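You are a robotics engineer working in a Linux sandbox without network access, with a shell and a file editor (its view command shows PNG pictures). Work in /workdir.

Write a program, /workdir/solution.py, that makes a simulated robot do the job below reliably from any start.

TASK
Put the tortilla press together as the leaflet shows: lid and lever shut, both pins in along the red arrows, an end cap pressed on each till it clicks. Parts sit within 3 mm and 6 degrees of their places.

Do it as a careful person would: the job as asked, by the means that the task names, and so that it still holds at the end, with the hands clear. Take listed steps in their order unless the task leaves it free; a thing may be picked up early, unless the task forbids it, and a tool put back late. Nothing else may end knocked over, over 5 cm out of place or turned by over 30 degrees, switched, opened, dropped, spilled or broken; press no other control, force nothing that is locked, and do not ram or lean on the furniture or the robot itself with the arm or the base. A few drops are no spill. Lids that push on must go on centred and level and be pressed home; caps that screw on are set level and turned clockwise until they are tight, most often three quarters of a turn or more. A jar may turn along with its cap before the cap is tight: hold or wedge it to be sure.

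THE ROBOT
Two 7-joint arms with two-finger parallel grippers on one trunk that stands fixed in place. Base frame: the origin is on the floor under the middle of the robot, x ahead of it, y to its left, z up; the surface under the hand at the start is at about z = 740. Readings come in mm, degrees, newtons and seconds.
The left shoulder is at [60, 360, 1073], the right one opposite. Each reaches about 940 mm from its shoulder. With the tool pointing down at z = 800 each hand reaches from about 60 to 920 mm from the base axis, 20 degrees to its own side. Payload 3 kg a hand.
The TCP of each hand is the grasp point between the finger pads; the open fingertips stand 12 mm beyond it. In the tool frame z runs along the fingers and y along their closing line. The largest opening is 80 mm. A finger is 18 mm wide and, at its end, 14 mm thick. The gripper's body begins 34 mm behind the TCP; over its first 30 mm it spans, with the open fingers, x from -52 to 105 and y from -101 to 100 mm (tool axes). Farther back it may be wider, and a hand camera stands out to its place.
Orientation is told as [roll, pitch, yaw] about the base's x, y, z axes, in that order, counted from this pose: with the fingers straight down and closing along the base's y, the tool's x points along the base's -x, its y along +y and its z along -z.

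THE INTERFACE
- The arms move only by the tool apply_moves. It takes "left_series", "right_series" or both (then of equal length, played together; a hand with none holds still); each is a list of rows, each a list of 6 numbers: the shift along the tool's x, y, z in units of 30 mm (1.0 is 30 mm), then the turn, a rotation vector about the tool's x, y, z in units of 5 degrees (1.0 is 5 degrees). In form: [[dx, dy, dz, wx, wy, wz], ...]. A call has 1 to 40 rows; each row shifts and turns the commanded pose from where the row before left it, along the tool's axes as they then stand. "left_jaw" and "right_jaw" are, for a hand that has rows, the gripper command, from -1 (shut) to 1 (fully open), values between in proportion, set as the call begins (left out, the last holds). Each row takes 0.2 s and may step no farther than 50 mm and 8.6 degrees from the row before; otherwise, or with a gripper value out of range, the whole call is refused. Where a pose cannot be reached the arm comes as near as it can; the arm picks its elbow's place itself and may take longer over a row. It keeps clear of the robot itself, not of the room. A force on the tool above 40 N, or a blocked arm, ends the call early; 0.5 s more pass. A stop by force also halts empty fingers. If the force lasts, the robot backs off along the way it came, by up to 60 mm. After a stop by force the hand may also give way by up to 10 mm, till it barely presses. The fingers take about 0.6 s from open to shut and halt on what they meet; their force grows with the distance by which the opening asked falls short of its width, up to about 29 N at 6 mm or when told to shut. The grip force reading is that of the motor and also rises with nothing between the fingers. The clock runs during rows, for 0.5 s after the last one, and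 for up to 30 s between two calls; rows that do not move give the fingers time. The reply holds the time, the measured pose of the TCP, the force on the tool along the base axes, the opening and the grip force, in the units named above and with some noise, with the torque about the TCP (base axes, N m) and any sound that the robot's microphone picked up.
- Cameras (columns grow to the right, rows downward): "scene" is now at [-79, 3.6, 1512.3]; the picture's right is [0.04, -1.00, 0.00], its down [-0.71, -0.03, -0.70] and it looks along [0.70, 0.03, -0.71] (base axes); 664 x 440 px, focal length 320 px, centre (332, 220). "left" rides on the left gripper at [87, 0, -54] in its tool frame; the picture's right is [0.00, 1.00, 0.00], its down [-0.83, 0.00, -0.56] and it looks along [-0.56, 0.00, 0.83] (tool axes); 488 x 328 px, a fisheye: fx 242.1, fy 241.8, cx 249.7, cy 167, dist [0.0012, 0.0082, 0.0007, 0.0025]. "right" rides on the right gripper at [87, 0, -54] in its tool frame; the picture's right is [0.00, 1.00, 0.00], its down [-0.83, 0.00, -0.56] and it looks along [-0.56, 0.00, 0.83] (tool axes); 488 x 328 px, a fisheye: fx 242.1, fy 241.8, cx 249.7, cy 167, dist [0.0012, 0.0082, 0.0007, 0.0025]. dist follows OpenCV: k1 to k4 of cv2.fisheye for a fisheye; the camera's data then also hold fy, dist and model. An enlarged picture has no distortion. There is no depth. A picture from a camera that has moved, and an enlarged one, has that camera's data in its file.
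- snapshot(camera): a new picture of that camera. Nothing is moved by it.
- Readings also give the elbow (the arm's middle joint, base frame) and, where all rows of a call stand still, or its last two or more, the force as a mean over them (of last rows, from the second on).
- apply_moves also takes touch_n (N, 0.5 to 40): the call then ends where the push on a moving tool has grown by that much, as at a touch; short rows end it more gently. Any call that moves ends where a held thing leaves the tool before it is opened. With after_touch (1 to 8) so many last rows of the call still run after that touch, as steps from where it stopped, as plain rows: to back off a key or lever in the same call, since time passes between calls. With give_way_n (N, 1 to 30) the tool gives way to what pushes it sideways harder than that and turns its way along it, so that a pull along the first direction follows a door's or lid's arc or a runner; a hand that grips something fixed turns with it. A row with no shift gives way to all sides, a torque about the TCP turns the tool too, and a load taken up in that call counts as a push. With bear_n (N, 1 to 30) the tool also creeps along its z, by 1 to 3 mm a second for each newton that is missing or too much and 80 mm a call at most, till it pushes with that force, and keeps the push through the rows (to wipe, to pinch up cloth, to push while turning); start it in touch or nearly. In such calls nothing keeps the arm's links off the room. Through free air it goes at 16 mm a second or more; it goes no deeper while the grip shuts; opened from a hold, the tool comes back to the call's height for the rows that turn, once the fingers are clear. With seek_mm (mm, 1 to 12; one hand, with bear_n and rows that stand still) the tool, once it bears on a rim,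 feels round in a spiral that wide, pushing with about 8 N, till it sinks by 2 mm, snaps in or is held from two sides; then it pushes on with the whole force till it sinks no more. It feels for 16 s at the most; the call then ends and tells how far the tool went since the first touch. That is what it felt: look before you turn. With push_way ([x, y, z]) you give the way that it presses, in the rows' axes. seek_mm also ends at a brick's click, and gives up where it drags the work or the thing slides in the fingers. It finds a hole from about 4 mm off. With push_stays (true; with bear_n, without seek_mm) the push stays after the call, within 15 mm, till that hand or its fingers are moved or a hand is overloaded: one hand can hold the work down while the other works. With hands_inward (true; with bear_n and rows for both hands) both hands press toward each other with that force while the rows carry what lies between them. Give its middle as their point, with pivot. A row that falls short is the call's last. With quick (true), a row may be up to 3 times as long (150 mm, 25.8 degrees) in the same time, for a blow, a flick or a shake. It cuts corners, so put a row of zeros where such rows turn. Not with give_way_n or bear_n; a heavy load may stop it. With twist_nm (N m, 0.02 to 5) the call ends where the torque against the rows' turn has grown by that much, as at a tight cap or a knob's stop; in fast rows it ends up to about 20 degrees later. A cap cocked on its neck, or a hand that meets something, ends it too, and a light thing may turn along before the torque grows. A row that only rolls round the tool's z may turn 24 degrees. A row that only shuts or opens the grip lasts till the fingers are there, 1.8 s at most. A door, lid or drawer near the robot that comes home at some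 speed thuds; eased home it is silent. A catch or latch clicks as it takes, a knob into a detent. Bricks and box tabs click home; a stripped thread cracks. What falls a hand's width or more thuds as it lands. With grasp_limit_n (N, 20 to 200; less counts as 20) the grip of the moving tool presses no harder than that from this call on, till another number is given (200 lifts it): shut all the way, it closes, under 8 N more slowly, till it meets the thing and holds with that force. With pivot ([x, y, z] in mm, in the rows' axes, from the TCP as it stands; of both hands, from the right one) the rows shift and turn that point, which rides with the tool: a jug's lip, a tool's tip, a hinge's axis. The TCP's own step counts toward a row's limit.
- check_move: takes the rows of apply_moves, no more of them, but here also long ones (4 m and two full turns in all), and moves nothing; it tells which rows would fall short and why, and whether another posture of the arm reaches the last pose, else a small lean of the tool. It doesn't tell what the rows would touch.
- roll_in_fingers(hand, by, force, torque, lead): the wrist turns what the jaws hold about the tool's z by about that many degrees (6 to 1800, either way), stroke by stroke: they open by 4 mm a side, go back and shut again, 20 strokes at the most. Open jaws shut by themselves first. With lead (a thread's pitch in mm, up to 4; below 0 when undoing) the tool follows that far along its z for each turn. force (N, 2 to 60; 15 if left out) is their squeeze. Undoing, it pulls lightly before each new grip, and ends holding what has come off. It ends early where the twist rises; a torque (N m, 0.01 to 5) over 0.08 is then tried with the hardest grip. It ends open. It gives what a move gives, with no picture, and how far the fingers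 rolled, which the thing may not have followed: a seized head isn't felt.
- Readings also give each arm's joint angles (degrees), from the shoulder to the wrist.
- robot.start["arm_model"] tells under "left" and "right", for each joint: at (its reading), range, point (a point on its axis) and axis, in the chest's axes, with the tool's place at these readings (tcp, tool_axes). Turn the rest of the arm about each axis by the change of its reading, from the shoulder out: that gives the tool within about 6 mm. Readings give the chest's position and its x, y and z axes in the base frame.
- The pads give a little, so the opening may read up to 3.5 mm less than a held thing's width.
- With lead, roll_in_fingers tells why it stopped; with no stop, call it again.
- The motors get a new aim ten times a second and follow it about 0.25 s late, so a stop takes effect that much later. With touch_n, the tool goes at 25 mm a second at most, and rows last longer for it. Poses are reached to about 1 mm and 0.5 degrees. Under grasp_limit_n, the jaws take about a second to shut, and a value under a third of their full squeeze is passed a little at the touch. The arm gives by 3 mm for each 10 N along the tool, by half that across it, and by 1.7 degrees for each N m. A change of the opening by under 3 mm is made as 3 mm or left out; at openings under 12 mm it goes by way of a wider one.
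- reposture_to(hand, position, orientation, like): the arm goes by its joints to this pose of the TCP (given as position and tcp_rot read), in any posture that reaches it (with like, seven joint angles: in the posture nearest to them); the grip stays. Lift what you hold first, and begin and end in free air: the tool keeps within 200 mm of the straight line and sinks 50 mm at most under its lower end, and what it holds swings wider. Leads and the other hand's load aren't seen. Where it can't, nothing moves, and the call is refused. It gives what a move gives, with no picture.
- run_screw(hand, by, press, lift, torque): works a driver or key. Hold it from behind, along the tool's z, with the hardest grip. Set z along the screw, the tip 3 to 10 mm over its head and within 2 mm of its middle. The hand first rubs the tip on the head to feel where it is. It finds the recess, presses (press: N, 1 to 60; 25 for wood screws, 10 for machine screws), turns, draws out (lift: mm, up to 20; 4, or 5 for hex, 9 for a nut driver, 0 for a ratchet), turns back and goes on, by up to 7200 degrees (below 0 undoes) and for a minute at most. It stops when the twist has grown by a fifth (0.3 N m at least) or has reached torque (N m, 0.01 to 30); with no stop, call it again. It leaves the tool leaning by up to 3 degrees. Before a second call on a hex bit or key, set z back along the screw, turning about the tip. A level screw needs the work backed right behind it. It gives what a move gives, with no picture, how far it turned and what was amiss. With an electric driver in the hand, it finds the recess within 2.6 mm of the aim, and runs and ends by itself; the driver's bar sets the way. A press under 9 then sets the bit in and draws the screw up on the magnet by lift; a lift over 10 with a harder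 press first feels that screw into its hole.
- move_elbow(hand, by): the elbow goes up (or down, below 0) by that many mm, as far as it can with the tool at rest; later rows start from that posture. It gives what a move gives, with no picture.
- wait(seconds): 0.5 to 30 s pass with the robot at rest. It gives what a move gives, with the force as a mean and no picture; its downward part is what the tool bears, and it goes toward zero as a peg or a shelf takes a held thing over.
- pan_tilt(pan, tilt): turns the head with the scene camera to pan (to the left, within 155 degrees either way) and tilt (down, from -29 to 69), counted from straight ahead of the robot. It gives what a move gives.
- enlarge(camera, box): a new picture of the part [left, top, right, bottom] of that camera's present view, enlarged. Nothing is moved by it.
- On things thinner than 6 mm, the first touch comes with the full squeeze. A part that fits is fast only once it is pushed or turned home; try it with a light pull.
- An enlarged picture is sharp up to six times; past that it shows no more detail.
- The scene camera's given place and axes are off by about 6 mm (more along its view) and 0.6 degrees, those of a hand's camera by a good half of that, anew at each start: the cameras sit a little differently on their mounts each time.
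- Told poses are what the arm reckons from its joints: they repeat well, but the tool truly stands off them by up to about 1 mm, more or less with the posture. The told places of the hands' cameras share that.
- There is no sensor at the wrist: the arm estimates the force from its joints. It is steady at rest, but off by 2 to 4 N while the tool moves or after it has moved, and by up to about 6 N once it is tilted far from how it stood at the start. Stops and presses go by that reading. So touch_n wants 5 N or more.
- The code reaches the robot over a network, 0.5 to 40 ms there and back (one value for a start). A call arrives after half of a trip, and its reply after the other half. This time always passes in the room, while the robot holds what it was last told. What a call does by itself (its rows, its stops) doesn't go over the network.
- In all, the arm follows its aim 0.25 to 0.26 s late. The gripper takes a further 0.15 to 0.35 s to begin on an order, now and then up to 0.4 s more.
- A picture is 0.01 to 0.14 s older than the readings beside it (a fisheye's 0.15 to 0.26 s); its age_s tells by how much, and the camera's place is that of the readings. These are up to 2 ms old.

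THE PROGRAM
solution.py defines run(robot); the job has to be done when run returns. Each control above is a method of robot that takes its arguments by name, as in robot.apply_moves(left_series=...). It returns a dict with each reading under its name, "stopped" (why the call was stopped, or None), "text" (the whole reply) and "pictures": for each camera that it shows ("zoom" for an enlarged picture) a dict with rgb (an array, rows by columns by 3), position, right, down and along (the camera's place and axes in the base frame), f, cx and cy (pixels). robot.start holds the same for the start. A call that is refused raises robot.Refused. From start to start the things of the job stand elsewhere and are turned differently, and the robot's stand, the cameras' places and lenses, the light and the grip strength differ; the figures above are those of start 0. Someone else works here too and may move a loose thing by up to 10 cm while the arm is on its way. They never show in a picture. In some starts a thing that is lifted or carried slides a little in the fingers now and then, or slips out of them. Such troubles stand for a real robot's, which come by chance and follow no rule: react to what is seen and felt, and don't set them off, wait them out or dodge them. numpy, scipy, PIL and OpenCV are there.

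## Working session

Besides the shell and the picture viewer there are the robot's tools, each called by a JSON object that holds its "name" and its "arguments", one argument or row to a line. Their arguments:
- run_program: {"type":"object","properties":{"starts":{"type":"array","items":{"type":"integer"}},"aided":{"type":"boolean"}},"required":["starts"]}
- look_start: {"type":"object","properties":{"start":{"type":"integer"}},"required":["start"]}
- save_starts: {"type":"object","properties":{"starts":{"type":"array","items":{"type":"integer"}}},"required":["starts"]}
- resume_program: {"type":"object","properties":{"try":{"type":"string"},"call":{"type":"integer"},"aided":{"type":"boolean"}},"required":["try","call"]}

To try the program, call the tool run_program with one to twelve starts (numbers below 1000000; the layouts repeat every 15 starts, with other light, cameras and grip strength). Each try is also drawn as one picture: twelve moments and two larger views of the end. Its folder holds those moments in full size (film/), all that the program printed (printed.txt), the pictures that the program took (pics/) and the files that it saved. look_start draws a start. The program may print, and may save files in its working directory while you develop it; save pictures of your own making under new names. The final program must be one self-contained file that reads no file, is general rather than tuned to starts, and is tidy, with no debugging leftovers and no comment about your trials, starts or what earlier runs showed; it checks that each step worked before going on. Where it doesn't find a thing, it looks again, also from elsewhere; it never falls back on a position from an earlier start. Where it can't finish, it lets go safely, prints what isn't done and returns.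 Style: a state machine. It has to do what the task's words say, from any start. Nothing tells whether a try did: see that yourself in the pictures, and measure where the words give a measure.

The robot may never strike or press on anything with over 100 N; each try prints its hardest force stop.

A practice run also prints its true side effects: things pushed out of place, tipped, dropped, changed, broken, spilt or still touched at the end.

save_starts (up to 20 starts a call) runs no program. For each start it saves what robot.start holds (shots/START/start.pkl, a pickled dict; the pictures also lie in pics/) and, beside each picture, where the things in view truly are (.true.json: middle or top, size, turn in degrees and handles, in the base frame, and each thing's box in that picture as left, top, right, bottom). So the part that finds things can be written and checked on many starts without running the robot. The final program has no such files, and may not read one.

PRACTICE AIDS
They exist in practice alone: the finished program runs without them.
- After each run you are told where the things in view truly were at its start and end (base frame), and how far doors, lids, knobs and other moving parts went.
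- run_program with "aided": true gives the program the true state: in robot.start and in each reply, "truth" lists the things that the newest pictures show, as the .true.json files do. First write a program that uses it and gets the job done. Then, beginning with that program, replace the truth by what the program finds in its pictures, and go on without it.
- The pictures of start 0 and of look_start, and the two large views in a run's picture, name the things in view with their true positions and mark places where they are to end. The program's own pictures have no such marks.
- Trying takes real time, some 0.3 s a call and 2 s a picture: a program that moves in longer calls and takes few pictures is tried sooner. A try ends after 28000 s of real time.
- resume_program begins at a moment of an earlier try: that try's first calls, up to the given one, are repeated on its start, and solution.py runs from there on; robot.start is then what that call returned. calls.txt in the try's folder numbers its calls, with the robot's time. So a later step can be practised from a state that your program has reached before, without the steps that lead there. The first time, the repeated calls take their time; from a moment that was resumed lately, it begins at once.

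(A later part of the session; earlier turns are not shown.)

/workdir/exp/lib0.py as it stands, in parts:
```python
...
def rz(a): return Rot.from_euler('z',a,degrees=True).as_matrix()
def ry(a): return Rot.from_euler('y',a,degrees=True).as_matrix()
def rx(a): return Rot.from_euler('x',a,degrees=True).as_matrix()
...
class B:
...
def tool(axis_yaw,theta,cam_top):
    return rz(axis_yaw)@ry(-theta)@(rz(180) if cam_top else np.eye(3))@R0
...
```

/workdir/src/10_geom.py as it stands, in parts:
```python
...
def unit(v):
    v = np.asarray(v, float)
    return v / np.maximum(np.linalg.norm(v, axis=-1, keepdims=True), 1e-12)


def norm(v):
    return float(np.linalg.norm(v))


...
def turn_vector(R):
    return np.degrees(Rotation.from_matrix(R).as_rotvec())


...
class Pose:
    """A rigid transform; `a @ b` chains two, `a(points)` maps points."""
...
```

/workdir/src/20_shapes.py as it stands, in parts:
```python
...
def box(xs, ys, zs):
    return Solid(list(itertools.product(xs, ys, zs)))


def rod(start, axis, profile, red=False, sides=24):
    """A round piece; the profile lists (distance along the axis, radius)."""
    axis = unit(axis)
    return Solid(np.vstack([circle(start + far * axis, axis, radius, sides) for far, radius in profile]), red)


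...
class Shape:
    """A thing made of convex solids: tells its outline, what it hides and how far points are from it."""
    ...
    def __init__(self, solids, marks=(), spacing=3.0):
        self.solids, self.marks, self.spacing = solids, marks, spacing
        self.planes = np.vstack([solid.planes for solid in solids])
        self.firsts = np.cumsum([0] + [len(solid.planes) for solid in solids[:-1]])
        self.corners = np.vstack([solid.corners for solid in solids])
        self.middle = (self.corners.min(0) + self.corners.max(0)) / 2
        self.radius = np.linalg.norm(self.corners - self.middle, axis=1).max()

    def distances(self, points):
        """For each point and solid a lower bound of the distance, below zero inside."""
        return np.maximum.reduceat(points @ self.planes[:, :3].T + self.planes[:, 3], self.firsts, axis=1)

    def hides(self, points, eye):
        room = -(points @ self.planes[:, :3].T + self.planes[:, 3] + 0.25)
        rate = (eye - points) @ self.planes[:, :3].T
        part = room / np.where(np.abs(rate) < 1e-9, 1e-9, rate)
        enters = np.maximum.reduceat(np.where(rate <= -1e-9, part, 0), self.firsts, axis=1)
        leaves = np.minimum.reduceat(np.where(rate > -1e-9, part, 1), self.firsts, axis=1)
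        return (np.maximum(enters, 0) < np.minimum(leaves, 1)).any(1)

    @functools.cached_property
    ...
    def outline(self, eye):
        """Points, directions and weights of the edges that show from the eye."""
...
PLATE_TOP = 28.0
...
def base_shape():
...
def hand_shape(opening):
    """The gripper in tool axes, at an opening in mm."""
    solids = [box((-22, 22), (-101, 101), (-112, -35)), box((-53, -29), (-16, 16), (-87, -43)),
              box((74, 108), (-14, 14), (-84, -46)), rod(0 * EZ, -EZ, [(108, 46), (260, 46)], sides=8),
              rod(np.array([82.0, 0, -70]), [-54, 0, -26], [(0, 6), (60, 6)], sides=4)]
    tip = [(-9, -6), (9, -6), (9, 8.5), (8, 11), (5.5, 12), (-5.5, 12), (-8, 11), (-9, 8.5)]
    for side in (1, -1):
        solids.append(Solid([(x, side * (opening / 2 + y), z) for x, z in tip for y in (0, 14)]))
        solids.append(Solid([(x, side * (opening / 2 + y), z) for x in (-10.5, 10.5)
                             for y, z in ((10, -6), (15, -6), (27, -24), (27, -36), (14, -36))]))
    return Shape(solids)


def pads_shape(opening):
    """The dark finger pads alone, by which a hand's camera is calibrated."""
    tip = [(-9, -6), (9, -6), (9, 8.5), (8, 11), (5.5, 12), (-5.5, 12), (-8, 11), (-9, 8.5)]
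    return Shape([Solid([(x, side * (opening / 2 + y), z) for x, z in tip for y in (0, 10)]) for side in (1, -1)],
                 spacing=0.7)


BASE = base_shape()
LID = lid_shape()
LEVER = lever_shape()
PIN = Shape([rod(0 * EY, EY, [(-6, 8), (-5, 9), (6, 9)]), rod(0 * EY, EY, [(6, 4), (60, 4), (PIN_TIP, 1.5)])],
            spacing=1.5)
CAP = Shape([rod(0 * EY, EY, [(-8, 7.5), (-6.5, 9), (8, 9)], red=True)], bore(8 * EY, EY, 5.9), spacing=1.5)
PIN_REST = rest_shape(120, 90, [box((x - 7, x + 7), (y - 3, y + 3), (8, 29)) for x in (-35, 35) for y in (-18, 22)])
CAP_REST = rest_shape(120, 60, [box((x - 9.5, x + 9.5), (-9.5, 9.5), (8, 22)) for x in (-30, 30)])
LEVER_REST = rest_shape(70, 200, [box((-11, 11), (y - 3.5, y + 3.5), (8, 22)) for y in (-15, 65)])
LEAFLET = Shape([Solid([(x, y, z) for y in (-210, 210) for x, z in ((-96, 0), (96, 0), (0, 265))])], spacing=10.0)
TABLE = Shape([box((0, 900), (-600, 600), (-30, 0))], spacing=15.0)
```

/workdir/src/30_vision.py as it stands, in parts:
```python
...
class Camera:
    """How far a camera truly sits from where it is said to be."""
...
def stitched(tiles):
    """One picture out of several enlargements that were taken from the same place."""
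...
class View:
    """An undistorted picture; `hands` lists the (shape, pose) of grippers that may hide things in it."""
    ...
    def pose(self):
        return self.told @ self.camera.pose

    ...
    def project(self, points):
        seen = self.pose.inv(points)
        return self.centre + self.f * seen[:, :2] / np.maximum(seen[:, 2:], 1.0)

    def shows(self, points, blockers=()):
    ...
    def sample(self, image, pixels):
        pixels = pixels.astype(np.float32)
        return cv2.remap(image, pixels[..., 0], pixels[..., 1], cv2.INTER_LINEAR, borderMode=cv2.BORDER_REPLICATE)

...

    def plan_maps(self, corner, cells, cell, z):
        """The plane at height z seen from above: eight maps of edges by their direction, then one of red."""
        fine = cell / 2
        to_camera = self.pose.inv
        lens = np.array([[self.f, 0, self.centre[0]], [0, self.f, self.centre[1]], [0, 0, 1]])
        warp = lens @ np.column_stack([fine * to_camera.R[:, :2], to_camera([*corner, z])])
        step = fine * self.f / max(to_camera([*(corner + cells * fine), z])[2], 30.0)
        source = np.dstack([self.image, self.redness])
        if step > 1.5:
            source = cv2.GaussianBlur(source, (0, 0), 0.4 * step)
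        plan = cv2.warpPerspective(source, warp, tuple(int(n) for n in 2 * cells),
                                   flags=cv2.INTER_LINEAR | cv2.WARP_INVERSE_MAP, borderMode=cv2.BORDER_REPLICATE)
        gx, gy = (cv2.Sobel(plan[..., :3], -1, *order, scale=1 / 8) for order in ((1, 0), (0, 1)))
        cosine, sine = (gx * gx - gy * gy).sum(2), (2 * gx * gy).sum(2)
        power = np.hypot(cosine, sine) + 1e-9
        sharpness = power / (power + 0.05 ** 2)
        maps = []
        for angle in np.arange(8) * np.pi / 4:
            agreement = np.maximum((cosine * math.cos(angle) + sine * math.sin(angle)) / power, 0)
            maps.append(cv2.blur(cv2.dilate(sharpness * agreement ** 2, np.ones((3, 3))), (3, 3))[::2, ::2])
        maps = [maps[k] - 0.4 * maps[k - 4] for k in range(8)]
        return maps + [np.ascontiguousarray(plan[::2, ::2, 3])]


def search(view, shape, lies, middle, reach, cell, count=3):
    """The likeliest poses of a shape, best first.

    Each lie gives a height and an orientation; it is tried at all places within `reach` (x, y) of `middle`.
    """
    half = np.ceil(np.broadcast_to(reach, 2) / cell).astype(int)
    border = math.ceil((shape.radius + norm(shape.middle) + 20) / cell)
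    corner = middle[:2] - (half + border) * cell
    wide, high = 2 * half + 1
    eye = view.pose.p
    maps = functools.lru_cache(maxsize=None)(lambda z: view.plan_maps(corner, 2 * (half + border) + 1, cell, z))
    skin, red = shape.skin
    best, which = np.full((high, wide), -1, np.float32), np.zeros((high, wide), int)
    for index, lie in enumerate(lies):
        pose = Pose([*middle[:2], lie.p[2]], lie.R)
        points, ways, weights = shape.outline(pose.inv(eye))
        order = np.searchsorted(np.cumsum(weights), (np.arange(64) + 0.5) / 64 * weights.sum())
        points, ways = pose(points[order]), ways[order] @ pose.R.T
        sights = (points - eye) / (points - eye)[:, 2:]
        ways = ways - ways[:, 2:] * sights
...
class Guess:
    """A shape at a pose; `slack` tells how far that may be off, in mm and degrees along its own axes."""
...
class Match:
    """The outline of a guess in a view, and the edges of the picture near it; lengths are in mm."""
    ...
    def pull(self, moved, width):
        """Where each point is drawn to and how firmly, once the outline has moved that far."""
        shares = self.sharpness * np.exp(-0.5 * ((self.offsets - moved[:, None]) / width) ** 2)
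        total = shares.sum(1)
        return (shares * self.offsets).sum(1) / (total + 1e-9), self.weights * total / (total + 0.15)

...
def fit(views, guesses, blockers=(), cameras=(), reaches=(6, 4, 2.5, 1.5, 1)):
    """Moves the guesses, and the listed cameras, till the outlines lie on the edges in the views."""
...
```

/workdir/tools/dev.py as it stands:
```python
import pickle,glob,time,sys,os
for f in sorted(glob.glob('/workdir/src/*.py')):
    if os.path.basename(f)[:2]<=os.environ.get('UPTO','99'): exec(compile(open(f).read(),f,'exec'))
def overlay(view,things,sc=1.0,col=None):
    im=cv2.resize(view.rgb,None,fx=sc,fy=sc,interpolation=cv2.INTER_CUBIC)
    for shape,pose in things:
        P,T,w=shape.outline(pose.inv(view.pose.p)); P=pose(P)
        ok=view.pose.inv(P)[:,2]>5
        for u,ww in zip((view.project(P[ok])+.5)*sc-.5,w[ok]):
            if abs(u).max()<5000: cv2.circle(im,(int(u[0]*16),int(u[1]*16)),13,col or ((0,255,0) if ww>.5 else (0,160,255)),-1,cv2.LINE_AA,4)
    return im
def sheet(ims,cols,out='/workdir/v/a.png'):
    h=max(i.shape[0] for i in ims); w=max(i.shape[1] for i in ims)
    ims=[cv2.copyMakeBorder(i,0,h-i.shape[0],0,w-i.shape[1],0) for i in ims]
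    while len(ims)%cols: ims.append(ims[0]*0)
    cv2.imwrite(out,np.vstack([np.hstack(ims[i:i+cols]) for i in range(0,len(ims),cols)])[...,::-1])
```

View /workdir/v/a.png

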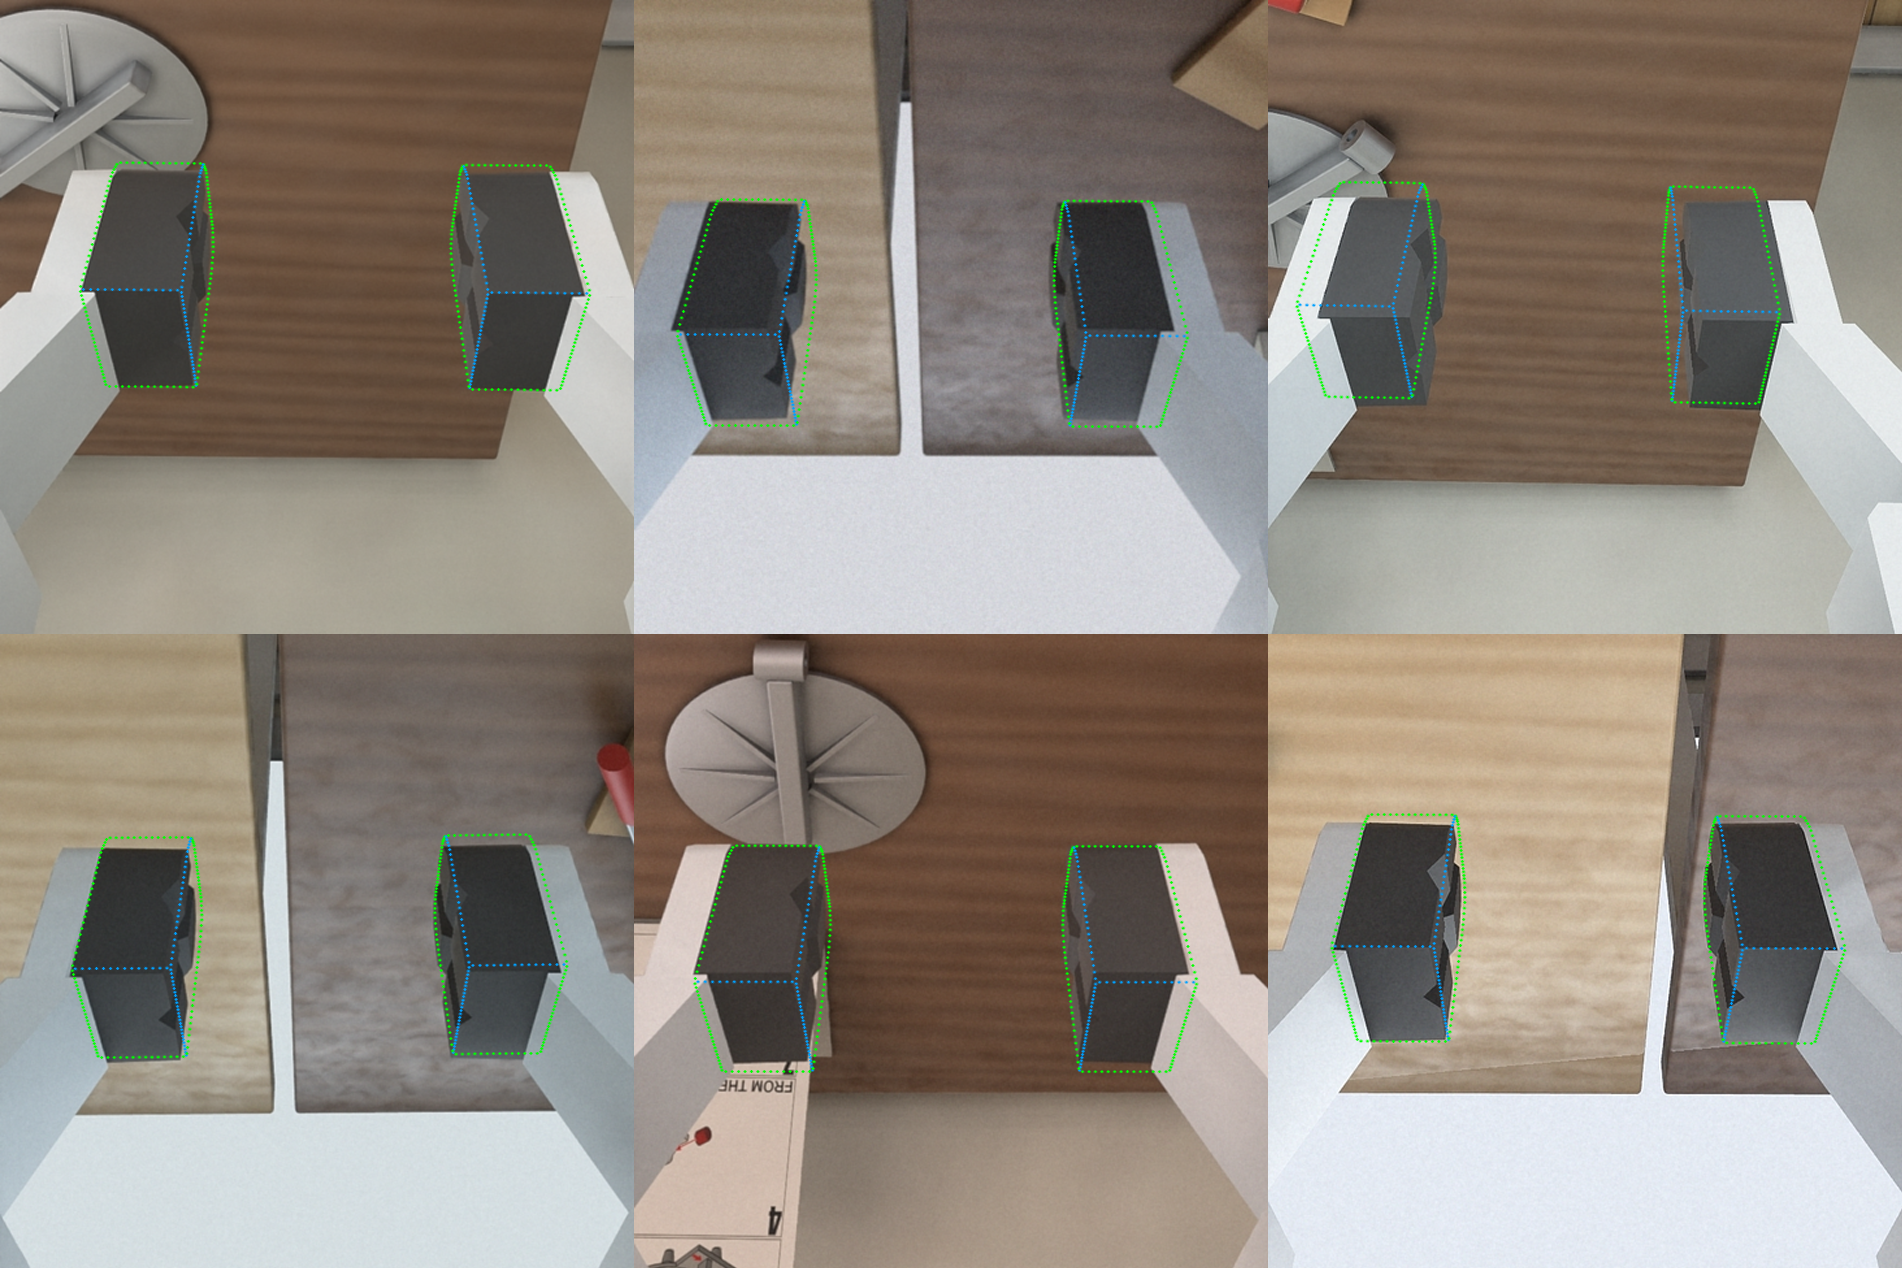

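```bash
cd /workdir && python3 - <<'EOF'
import re
s=open('src/20_shapes.py').read()
s=s.replace("""        return (np.maximum(enters, 0) < np.minimum(leaves, 1)).any(1)
""","""        return ((np.maximum(enters, 0) < leaves) & (leaves < 1)).any(1)
""")
open('src/20_shapes.py','w').write(s)
EOF
cat > exp/t2.py <<'EOF'
exec(open('/workdir/tools/dev.py').read())
np.set_printoptions(precision=2,suppress=True,linewidth=150)
MOUNT=Pose([86.6,0,-53.7],np.array([[0,1,0],[-.8274,0,-.5616],[-.5616,0,.8274]]).T)
par=dict(tipz=10.6,dark=10.,outer=14.,root=8.3,back=-9.,inner=0.,top=-6.)
def lines(p): return dict(tipz=[(8,1,p['tipz']),(8,13,p['tipz'])],dark=[(9,p['dark'],-5),(9,p['dark'],8)],outer=[(9,p['outer'],-4),(9,p['outer'],8)],
   root=[(8,p['root'],-6),(-8,p['root'],-6)],back=[(p['back'],0.5,-6),(p['back'],7.5,-6)],top=[(9,0.5,p['top']),(9,9.5,p['top'])],inner=[(9,p['inner'],-6),(3.5,p['inner'],-6)])
def shape(p,o,only=None):
    m=[(np.array([a[0],s*(o/2+a[1]),a[2]],float),np.array([b[0],s*(o/2+b[1]),b[2]],float),unit([1,0,-1])) for k,(a,b) in lines(p).items() if only in(None,k) for s in (1,-1)]
    sh=Shape([box((0,.01),(0,.01),(300,300.01))],m,spacing=.7); return sh
H=[]
for s in range(15):
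    D=pickle.load(open('data/e7_%d.pkl'%s,'rb')); E=D['log']
    t=[t for t in D['start']['truth'] if t['name']=='press base'][0]
    for h in ('left','right'):
        cam=Camera(3,.4); p0=Pose([*t['centre'][:2],740],rz(t['yaw']))@Pose([0,1,0])
        V=[View(z,cam) for z in E if z['hand']==h and z['tag']=='base']
        base=Guess(BASE,p0,[5,5,.5,.1,.1,3],V)
        fit(V,[base],cameras=[cam],reaches=(8,6,4,2.5,1.5,1))
        Z=[z for z in E if z['hand']==h and z['tag']=='pad']
        H.append((cam,cam.pose,base,V,Z,[View(z,cam) for z in Z],p0))
for it in range(3):
    A=[];ims=[];R={k:[] for k in par}
    for cam,c0,base,V,Z,PV,p0 in H:
        cam.pose=c0; v=PV[2]; tool=v.told@MOUNT.inv
        g=Guess(shape(par,Z[2]['opening']),tool,[2,2,2,.01,.01,.01]); fit([v],[g],reaches=(4,3,2,1.5,1,.6))
        A.append(np.r_[(tool.inv@g.pose).p,g.support])
        for k in par:
            q=dict(par); q[k]+=.1
            a=Match(v,Guess(shape(par,Z[2]['opening'],k),g.pose,[1]*6),[],.8); b=Match(v,Guess(shape(q,Z[2]['opening'],k),g.pose,[1]*6),[],.8)
            n=min(len(a.points),len(b.points)); J=((b.points-a.points)*a.normals).sum(1)/.1; y,w=a.pull(0*J,.4); R[k].append((w*J*y).sum()/((w*J*J).sum()+1e-6))
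        ims.append(overlay(v,[(g.shape,g.pose)],1.3))
    A=np.array(A); print('offset mean',A.mean(0),'sd',A.std(0),'min sup',A[:,3].min())
    print({k:(round(par[k]+np.median(R[k]),2),round(np.std(R[k]),2)) for k in par})
    for k in par:
        if k not in('top','back'): par[k]+=np.median(R[k])
sheet(ims[:3],3)
EOF
python3 exp/t2.py
```

```text
Traceback (most recent call last):
  File "/workdir/exp/t2.py", line 30, in <module>
    n=min(len(a.points),len(b.points)); J=((b.points-a.points)*a.normals).sum(1)/.1; y,w=a.pull(0*J,.4); R[k].append((w*J*y).sum()/((w*J*J).sum()+1e-6))
                                            ~~~~~~~~^~~~~~~~~
ValueError: operands could not be broadcast together with shapes (32,3) (33,3) 
```

View /workdir/v/a.png

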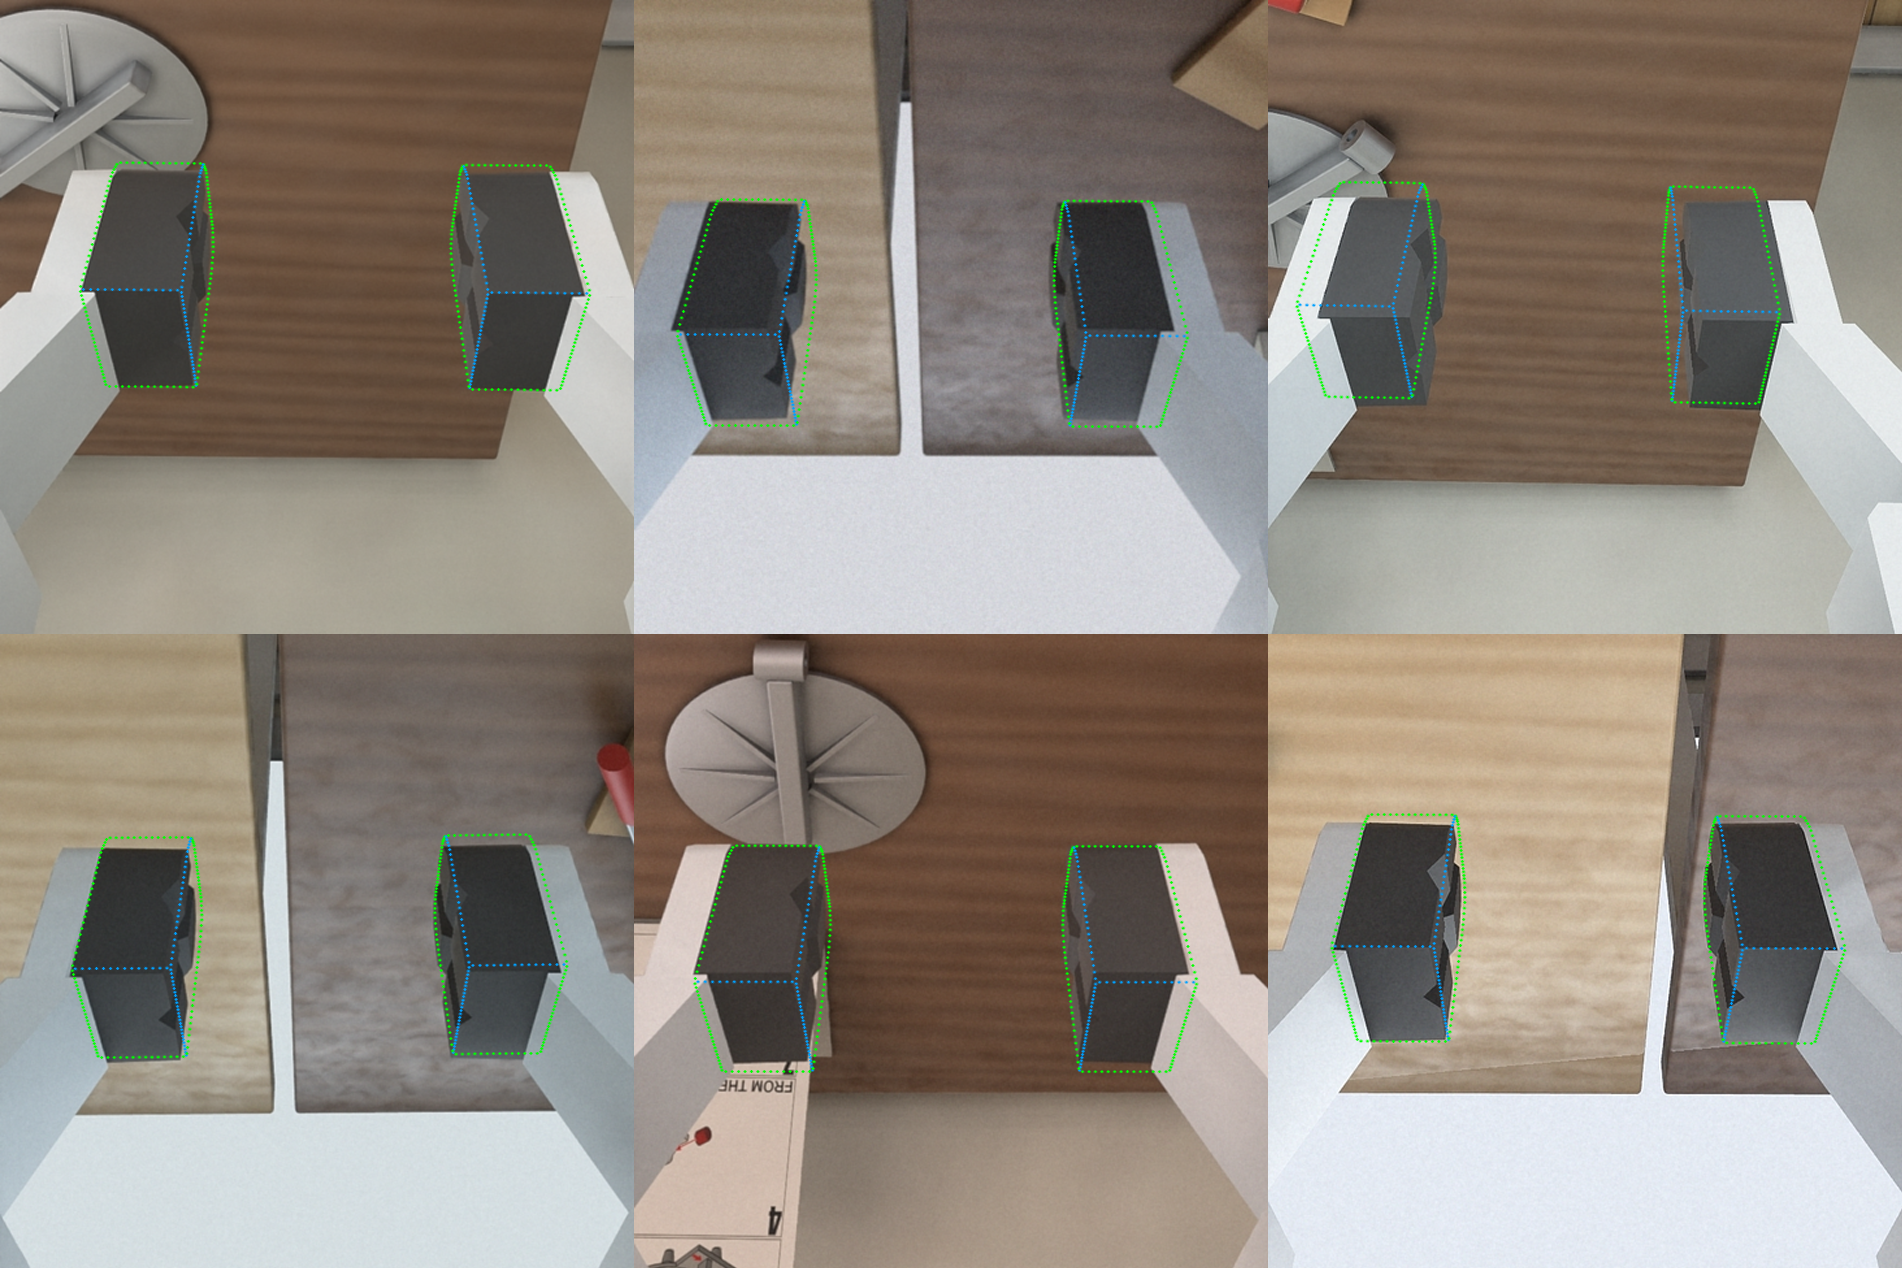

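```bash
cd /workdir && python3 - <<'EOF'
s=open('exp/t2.py').read()
s=s.replace("n=min(len(a.points),len(b.points)); J=((b.points-a.points)*a.normals).sum(1)/.1;","bp=b.points[np.linalg.norm(a.points[:,None]-b.points,axis=2).argmin(1)]; J=((bp-a.points)*a.normals).sum(1)/.1;")
s=s.replace("box((0,.01),(0,.01),(300,300.01))","box((300,301),(0,1),(-300,-299))")
open('exp/t2.py','w').write(s)
EOF
python3 exp/t2.py
```

```text
offset mean [-0.74 -0.05  0.29  0.77] sd [0.56 0.59 0.67 0.02] min sup 0.7317246979921945
{'tipz': (np.float64(10.43), np.float64(0.04)), 'dark': (np.float64(9.85), np.float64(0.03)), 'outer': (np.float64(14.73), np.float64(0.07)), 'root': (np.float64(8.46), np.float64(0.04)), 'back': (np.float64(-8.63), np.float64(0.13)), 'inner': (np.float64(-0.02), np.float64(0.06)), 'top': (np.float64(-5.81), np.float64(0.02))}
offset mean [-0.58 -0.06  0.3   0.9 ] sd [0.59 0.61 0.65 0.02] min sup 0.8373382727352523
{'tipz': (np.float64(10.28), np.float64(0.04)), 'dark': (np.float64(9.81), np.float64(0.02)), 'outer': (np.float64(14.77), np.float64(0.04)), 'root': (np.float64(8.49), np.float64(0.02)), 'back': (np.float64(-8.73), np.float64(0.1)), 'inner': (np.float64(-0.03), np.float64(0.06)), 'top': (np.float64(-5.9), np.float64(0.03))}
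offset mean [-0.54 -0.05  0.33  0.9 ] sd [0.59 0.61 0.65 0.02] min sup 0.8399765216131458
{'tipz': (np.float64(10.19), np.float64(0.04)), 'dark': (np.float64(9.79), np.float64(0.02)), 'outer': (np.float64(14.75), np.float64(0.04)), 'root': (np.float64(8.51), np.float64(0.02)), 'back': (np.float64(-8.83), np.float64(0.1)), 'inner': (np.float64(-0.02), np.float64(0.07)), 'top': (np.float64(-5.95), np.float64(0.03))}
```

```bash
cd /workdir && python3 - <<'EOF'
s=open('src/20_shapes.py').read()
a=s.index("def pads_shape"); b=s.index("BASE = base_shape()")
s=s[:a]+'''def pads_shape(opening):
    """The lines of the finger pads that a hand's camera sees, and by which it is calibrated."""
    lines = [((8, 1, 10.15), (8, 13, 10.15)), ((9, 9.8, -5), (9, 9.8, 8)), ((9, 14.75, -4), (9, 14.75, 8)),
             ((8, 8.5, -6), (-8, 8.5, -6)), ((-8.9, 0.5, -6), (-8.9, 7.5, -6)), ((9, 0.5, -6), (9, 9.5, -6)),
             ((9, 0, -6), (3.5, 0, -6))]
    marks = [(*((np.array(line) + opening / 2 * EY) * [1, side, 1]), unit([1, 0, -1]))
             for line in lines for side in (1, -1)]
    return Shape([box((-1, 1), (-1, 1), (-201, -199))], marks, spacing=0.7)


'''+s[b:]
s=s.replace("""rod(0 * EZ, -EZ, [(108, 46), (260, 46)], sides=8),
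""","""rod(0 * EZ, -EZ, [(108, 46), (260, 46)], sides=8),
              box((-45, 45), (-101, 101), (-152, -112)),
""").replace("for y in (0, 14)]","for y in (0, 14.7)]")
open('src/20_shapes.py','w').write(s)
EOF
cat > exp/t3.py <<'EOF'
exec(open('/workdir/tools/dev.py').read())
np.set_printoptions(precision=2,suppress=True,linewidth=150)
MOUNT=Pose([86.6,0,-53.7],np.array([[0,1,0],[-.8274,0,-.5616],[-.5616,0,.8274]]).T)
A=[];B=[]
for s in range(15):
    D=pickle.load(open('data/e7_%d.pkl'%s,'rb')); E=D['log']
    t=[t for t in D['start']['truth'] if t['name']=='press base'][0]
    for h in ('left','right'):
        cam=Camera(3,.4); p0=Pose([*t['centre'][:2],740],rz(t['yaw']))@Pose([0,1,0])
        V=[View(z,cam) for z in E if z['hand']==h and z['tag']=='base']
        base=Guess(BASE,p0,[5,5,1,.1,.1,3],V)
        fit(V,[base],cameras=[cam],reaches=(8,6,4,2.5,1.5,1)); s0=base.support
        Z=[z for z in E if z['hand']==h and z['tag']=='pad']; PV=[View(z,cam) for z in Z]; tool=PV[2].told@MOUNT.inv
        g=Guess(pads_shape(Z[2]['opening']),tool,[2,2,2,.01,.01,.01]); fit(PV[2:],[g],reaches=(4,3,2,1.5,1,.6))
        g2=Guess(pads_shape(Z[0]['opening']),PV[0].told@MOUNT.inv@tool.inv@g.pose,[2,2,2,.01,.01,.01]); fit(PV[:2],[g2],reaches=(2,1.5,1,.6))
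        A.append(np.r_[(tool.inv@g.pose).p,((PV[0].told@MOUNT.inv).inv@g2.pose).p,g2.support])
        G=[base,Guess(g.shape,tool,[.01]*6,PV[2:]),Guess(g2.shape,PV[0].told@MOUNT.inv,[.01]*6,PV[:2])]
        fit(V+PV,G,cameras=[cam],reaches=(4,2.5,1.5,1,.6))
        B.append(np.r_[base.pose.p-p0.p,(p0.inv@base.pose).yaw,base.support-s0,G[1].support,G[2].support,cam.pose.p,turn_vector(cam.pose.R)])
for A in (A,B): A=np.array(A); print(A.mean(0)); print(A.std(0)); print(A.min(0))
EOF
python3 exp/t3.py
```

```text
[-0.44 -0.05  0.55  0.15 -0.09  0.15  0.9 ]
[0.57 0.62 0.69 0.55 0.6  0.7  0.02]
[-1.97 -1.32 -1.36 -0.97 -1.38 -1.86  0.85]
[ 0.13  0.3  -0.06  0.1  -0.    0.89  0.89  0.12  0.08  0.49 -0.   -0.01 -0.  ]
[0.9  0.95 0.67 0.28 0.   0.03 0.02 1.94 2.11 3.11 0.23 0.22 0.21]
[-2.34 -1.78 -2.5  -0.53 -0.02  0.81  0.83 -3.56 -4.65 -4.74 -0.35 -0.45 -0.41]
```

```bash
cd /workdir && python3 - <<'EOF'
s=open('src/20_shapes.py').read()
s=s.replace("(np.array(line) + opening / 2 * EY)","(np.array(line) + (opening / 2 - 0.2) * EY)")
open('src/20_shapes.py','w').write(s)
s=open('src/30_vision.py').read()
s=s.replace('''    def plan_maps(self, corner, cells, cell, z):
        """The plane at height z seen from above: eight maps of edges by their direction, then one of red."""
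''','''    def unexplained(self, known):
        """A mask of the picture: 0 on the known (shape, pose) pairs, 1 elsewhere."""
        mask = np.ones(self.rgb.shape[:2], np.float32)
        for shape, pose in known:
            for solid in shape.solids:
                if self.pose.inv(pose(solid.corners))[:, 2].min() > 10:
                    cv2.fillConvexPoly(mask, cv2.convexHull(self.project(pose(solid.corners)).astype(np.int32)), 0)
        return cv2.erode(mask, np.ones((5, 5)))

    def plan_maps(self, corner, cells, cell, z, mask):
        """The plane at height z seen from above: eight maps of edges by their direction, then one of red."""
''')
a=s.index("        source = np.dstack([self.image, self.redness])"); b=s.index("        gx, gy =")
s=s[:a]+'''        image = cv2.GaussianBlur(self.image, (0, 0), 0.4 * step) if step > 1.5 else self.image
        plan, red, mask = (cv2.warpPerspective(source, warp, tuple(int(n) for n in 2 * cells), borderMode=border,
                                               flags=cv2.INTER_LINEAR | cv2.WARP_INVERSE_MAP)
                           for source, border in ((image, cv2.BORDER_REPLICATE), (self.redness, cv2.BORDER_CONSTANT),
                                                  (mask, cv2.BORDER_CONSTANT)))
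'''+s[b:]
s=s.replace("cv2.Sobel(plan[..., :3], -1","cv2.Sobel(plan, -1").replace("sharpness = power / (power + 0.05 ** 2)","sharpness = mask * power / (power + 0.05 ** 2)")
s=s.replace("[np.ascontiguousarray(plan[::2, ::2, 3])]","[np.ascontiguousarray((red * mask)[::2, ::2])]")
s=s.replace("def search(view, shape, lies, middle, reach, cell, count=3):","def search(view, shape, lies, middle, reach, cell, known=(), count=3):")
s=s.replace("""    maps = functools.lru_cache(maxsize=None)(lambda z: view.plan_maps(corner, 2 * (half + border) + 1, cell, z))
""","""    mask = view.unexplained([*known, *view.hands])
    maps = functools.lru_cache(maxsize=None)(lambda z: view.plan_maps(corner, 2 * (half + border) + 1, cell, z, mask))
""")
open('src/30_vision.py','w').write(s)
EOF
cat > src/40_world.py <<'EOF'


# ---------------------------------------------------------------- the things and where they are

TABLE_Z = 740.0


class Kind:
    """What is known beforehand about a sort of thing, and how it is searched for."""

    def __init__(self, name, shape, cell, yaws, lies=(Pose(),), twins=(), slack=(6, 6, 1, 0.3, 0.3, 5), enough=0.45):
        self.name, self.shape, self.cell, self.yaws = name, shape, cell, yaws
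        self.lies = lies                    # its poses at yaw 0 when it rests on a level face
        self.twins = [Pose(), *twins]       # turns that leave it looking much the same
        self.slack, self.enough = np.array(slack, float), enough

    def poses(self, height, lies=None):
        return [Pose(lie.p + height * EZ, rz(yaw) @ lie.R) for lie in lies or self.lies for yaw in self.yaws]


def yaws(step, low=0, high=360):
    return np.arange(low, high, step)


HALF_TURN = Pose(R=rz(180))
ON_PIN_REST, ON_CAP_REST = Pose(30 * EZ), Pose(29 * EZ)

TABLE_KIND = Kind("table", TABLE, 8, yaws(2, -4, 5), slack=(20, 20, 1, 0.1, 0.1, 2), enough=0.15)
LEAFLET_KIND = Kind("leaflet", LEAFLET, 6, yaws(3, -45, 46), slack=(10, 10, 1, 0.3, 0.3, 3), enough=0.2)
BASE_KIND = Kind("base", BASE, 4, yaws(5), twins=[HALF_TURN], enough=0.4)
LID_KIND = Kind("lid", LID, 4, yaws(6), slack=(6, 6, 1.5, 1, 1, 5))
LEVER_KIND = Kind("lever", LEVER, 3, yaws(4), [Pose(14 * EZ)], [Pose(R=ry(roll)) for roll in (90, 180, 270)],
                  slack=(6, 6, 6, 4, 4, 4))
PIN_KIND = Kind("pin", PIN, 1.5, yaws(6), [Pose(9 * EZ, rx(-5))], slack=(3, 3, 1.5, 2, 0.1, 6))
CAP_KIND = Kind("cap", CAP, 1.5, yaws(15), [Pose(9 * EZ)], [HALF_TURN], slack=(3, 3, 1.5, 2, 0.1, 15))
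PIN_REST_KIND = Kind("pin rest", PIN_REST, 3, yaws(5, 0, 180), twins=[HALF_TURN], enough=0.35)
CAP_REST_KIND = Kind("cap rest", CAP_REST, 3, yaws(5, 0, 180), enough=0.35)
LEVER_REST_KIND = Kind("lever rest", LEVER_REST, 3, yaws(4, 0, 180), twins=[HALF_TURN], enough=0.35)


class Thing:
    def __init__(self, kind):
        self.kind, self.name, self.shape = kind, kind.name, kind.shape
        self.carrier = None     # the base or the hand that it moves with
        self.place = None       # its pose, seen from the carrier if it has one; None while it is not found

    @property
    def pose(self):
        return self.carrier.pose @ self.place if self.carrier else self.place

    @pose.setter
    def pose(self, pose):
        self.place = self.carrier.pose.inv @ pose if self.carrier else pose

    def attach(self, carrier):
        pose = self.pose
        self.carrier = carrier
        self.pose = pose

    def lose(self):
        self.carrier = self.place = None

    @property
    def body(self):
        return self.shape, self.pose

    @property
    def middle(self):
        return self.pose(self.shape.middle)


def clearance(shape, pose, bodies, limit=30.0):
    """The least distance, up to `limit`, between a shape at a pose and some (shape, pose) pairs."""
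    least = limit
    middle = pose(shape.middle)
    for other, where in bodies:
        if norm(where(other.middle) - middle) < shape.radius + other.radius + least:
            points = (pose.inv @ where)(other.skin[0])
            near = ((points > shape.low - least) & (points < shape.high + least)).all(1)
            if near.any():
                least = min(least, shape.distances(points[near]).min())
    return least


class World:
    def __init__(self):
        self.table, self.leaflet = Thing(TABLE_KIND), Thing(LEAFLET_KIND)
        self.base, self.lid, self.lever = Thing(BASE_KIND), Thing(LID_KIND), Thing(LEVER_KIND)
        self.pin_rest, self.cap_rest = Thing(PIN_REST_KIND), Thing(CAP_REST_KIND)
        self.lever_rest = Thing(LEVER_REST_KIND)
        self.pins, self.caps = [Thing(PIN_KIND) for _ in range(2)], [Thing(CAP_KIND) for _ in range(2)]
        self.rests = [self.lever_rest, self.pin_rest, self.cap_rest]
        self.things = [self.leaflet, self.base, self.lid, self.lever, *self.rests, *self.pins, *self.caps]

    def bodies(self, *left_out):
        return [thing.body for thing in self.things if thing.place and thing not in left_out]

    def on_table(self, points, margin=0.0):
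        if self.table.place is None:
            return True
        points = self.table.pose.inv(np.atleast_2d(points))
        return bool((points[:, 0] > margin).all() and (np.abs(points[:, 1]) < 600 - margin).all())

    def haunts(self, thing):
        """Where a thing may be, as (poses, middle, reach): groups of areas, the likeliest group first."""
        kind = thing.kind
        if thing is self.table:
            return [[(kind.poses(TABLE_Z), np.array([540.0, 100.0]), (200, 300))]]
        corner = self.table.pose.p[:2] if self.table.place else np.array([480.0, 100.0])
        if thing is self.leaflet:
            return [[(kind.poses(TABLE_Z), corner + [480, 0], (250, 500))]]
        whole = [(kind.poses(TABLE_Z), corner + [290, y], (290, 200)) for y in (-400, 0, 400)]
        groups = [whole]
        for rest, sort, lie in ((self.pin_rest, PIN_KIND, ON_PIN_REST), (self.cap_rest, CAP_KIND, ON_CAP_REST)):
            if kind is sort and rest.place:
                groups.insert(0, [(kind.poses(TABLE_Z, [lie]), rest.middle, 55)])
        if self.base.place and thing in (self.lid, self.lever, *self.pins, *self.caps):
            heights = [PLATE_TOP] if thing is self.lid else [PLATE_TOP + 4, 48]
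            groups.append([(kind.poses(TABLE_Z + height), self.base.middle, 130) for height in heights])
        return groups

    def rate(self, thing, pose, views, others, reaches=(6, 4, 2.5, 1.5), slack=None):
        """Fits a thing from that pose on; the guess gets a score, 0 where the thing cannot be there."""
        guess = Guess(thing.shape, pose, thing.kind.slack if slack is None else slack)
        fit(views, [guess], others, reaches=reaches)
        eye = guess.pose.inv(views[0].pose.p)
        whole = thing.shape.outline(eye)[2].sum() * thing.shape.spacing
        guess.score = guess.support * min(1.0, guess.shown / (0.35 * whole))
        if thing is not self.table:
            if clearance(thing.shape, guess.pose, others) < -9 or not self.on_table(guess.pose(thing.shape.middle)):
                guess.score = 0.0
        skin, red = thing.shape.skin
        if red.any():
            points = guess.pose(skin[red])
            points = points[views[0].shows(points, others)]
            redness = views[0].sample(views[0].redness, views[0].project(points)[None]).mean() if len(points) else 0
            guess.score *= min(1.0, redness / 0.6)
        return guess

    def best(self, thing, poses, views, others, **how):
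        guesses = [self.rate(thing, pose @ twin, views, others, **how) for pose in poses for twin in thing.kind.twins]
        return max(guesses, key=lambda guess: guess.score, default=None)

    def find(self, thing, view, groups):
        """Searches one picture for a thing; tells whether it was found."""
        others = self.bodies(thing)
        for areas in groups:
            under = [self.base] if areas[0][0][0].p[2] > TABLE_Z + 25 and self.base.place else []
            known = self.bodies(thing, *self.rests, *(other for other in self.things
                                                      if other in under or other.carrier in under))
            found = sorted((hit for area in areas for hit in search(view, thing.shape, *area, thing.kind.cell, known)),
                           key=lambda hit: -hit[0])
            poses = [pose for score, pose in found[:4] if score > 0.7 * found[0][0]]
            guess = self.best(thing, poses, [view], others, reaches=(1.5 * thing.kind.cell + 2, 4, 2.5, 1.5))
            self.trace = (found[:3], guess)
            if guess and guess.score > thing.kind.enough:
                thing.pose = guess.pose
                return True
        return False
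EOF
python3 - <<'EOF'
s=open('/workdir/src/20_shapes.py').read()
s=s.replace("""        self.middle = (self.corners.min(0) + self.corners.max(0)) / 2
""","""        self.low, self.high = self.corners.min(0), self.corners.max(0)
        self.middle = (self.low + self.high) / 2
""")
open('/workdir/src/20_shapes.py','w').write(s)
EOF
cat > exp/t4.py <<'EOF'
exec(open('/workdir/tools/dev.py').read())
np.set_printoptions(precision=2,suppress=True,linewidth=170)
ims=[]
for s in map(int,sys.argv[1:]):
    D=pickle.load(open('data/e7_%d.pkl'%s,'rb')); E=D['log']; T=D['start']['truth']
    v=View(stitched([z for z in E if z['tag']=='survey']),Camera(6,.6)); W=World(); o=''; t0=time.time()
    for th in [W.table]+W.things:
        t=time.time(); ok=W.find(th,v,W.haunts(th)); f,g=W.trace
        e=min([norm((np.array(x['centre'])-th.middle)[:2]) for x in T if x['name'].endswith(th.name)] or [0]) if ok else -1
        o+=' %s %.2f/%.2f e%d'%(th.name[:5],f[0][0] if f else 0,g.score if g else 0,e)
        if th is W.lever and ok: o+='(z%.1f)'%th.pose.R[2,2]
    print(s,'%.0fs'%(time.time()-t0),o)
    ims.append(overlay(v,W.bodies()+([W.table.body] if W.table.place else []),1.0))
sheet(ims[:3],1)
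EOF
python3 exp/t4.py 0 3 9
```

```text
0 3s  table 0.46/0.67 e0 leafl 0.37/0.84 e0 base 0.63/0.75 e18 lid 0.77/0.77 e18 lever 0.74/0.87 e14(z1.0) lever 0.67/0.75 e18 pin r 0.58/0.64 e18 cap r 0.64/0.74 e19 pin 0.64/0.79 e19 pin 0.57/0.78 e18 cap 0.77/0.82 e17 cap 0.76/0.83 e20
3 3s  table 0.48/0.69 e0 leafl 0.40/0.89 e0 base 0.54/0.69 e9 lid 0.73/0.71 e9 lever 0.66/0.80 e14(z-0.0) lever 0.64/0.81 e13 pin r 0.61/0.70 e10 cap r 0.67/0.68 e8 pin 0.55/0.77 e9 pin 0.40/0.59 e5 cap 0.76/0.84 e8 cap 0.74/0.83 e8
9 3s  table 0.41/0.42 e0 leafl 0.47/0.57 e0 base 0.66/0.74 e19 lid 0.75/0.79 e23 lever 0.64/0.74 e17(z1.0) lever 0.57/0.64 e27 pin r 0.61/0.69 e28 cap r 0.67/0.70 e20 pin 0.65/0.82 e23 pin 0.59/0.81 e22 cap 0.67/0.81 e24 cap 0.66/0.80 e23
```

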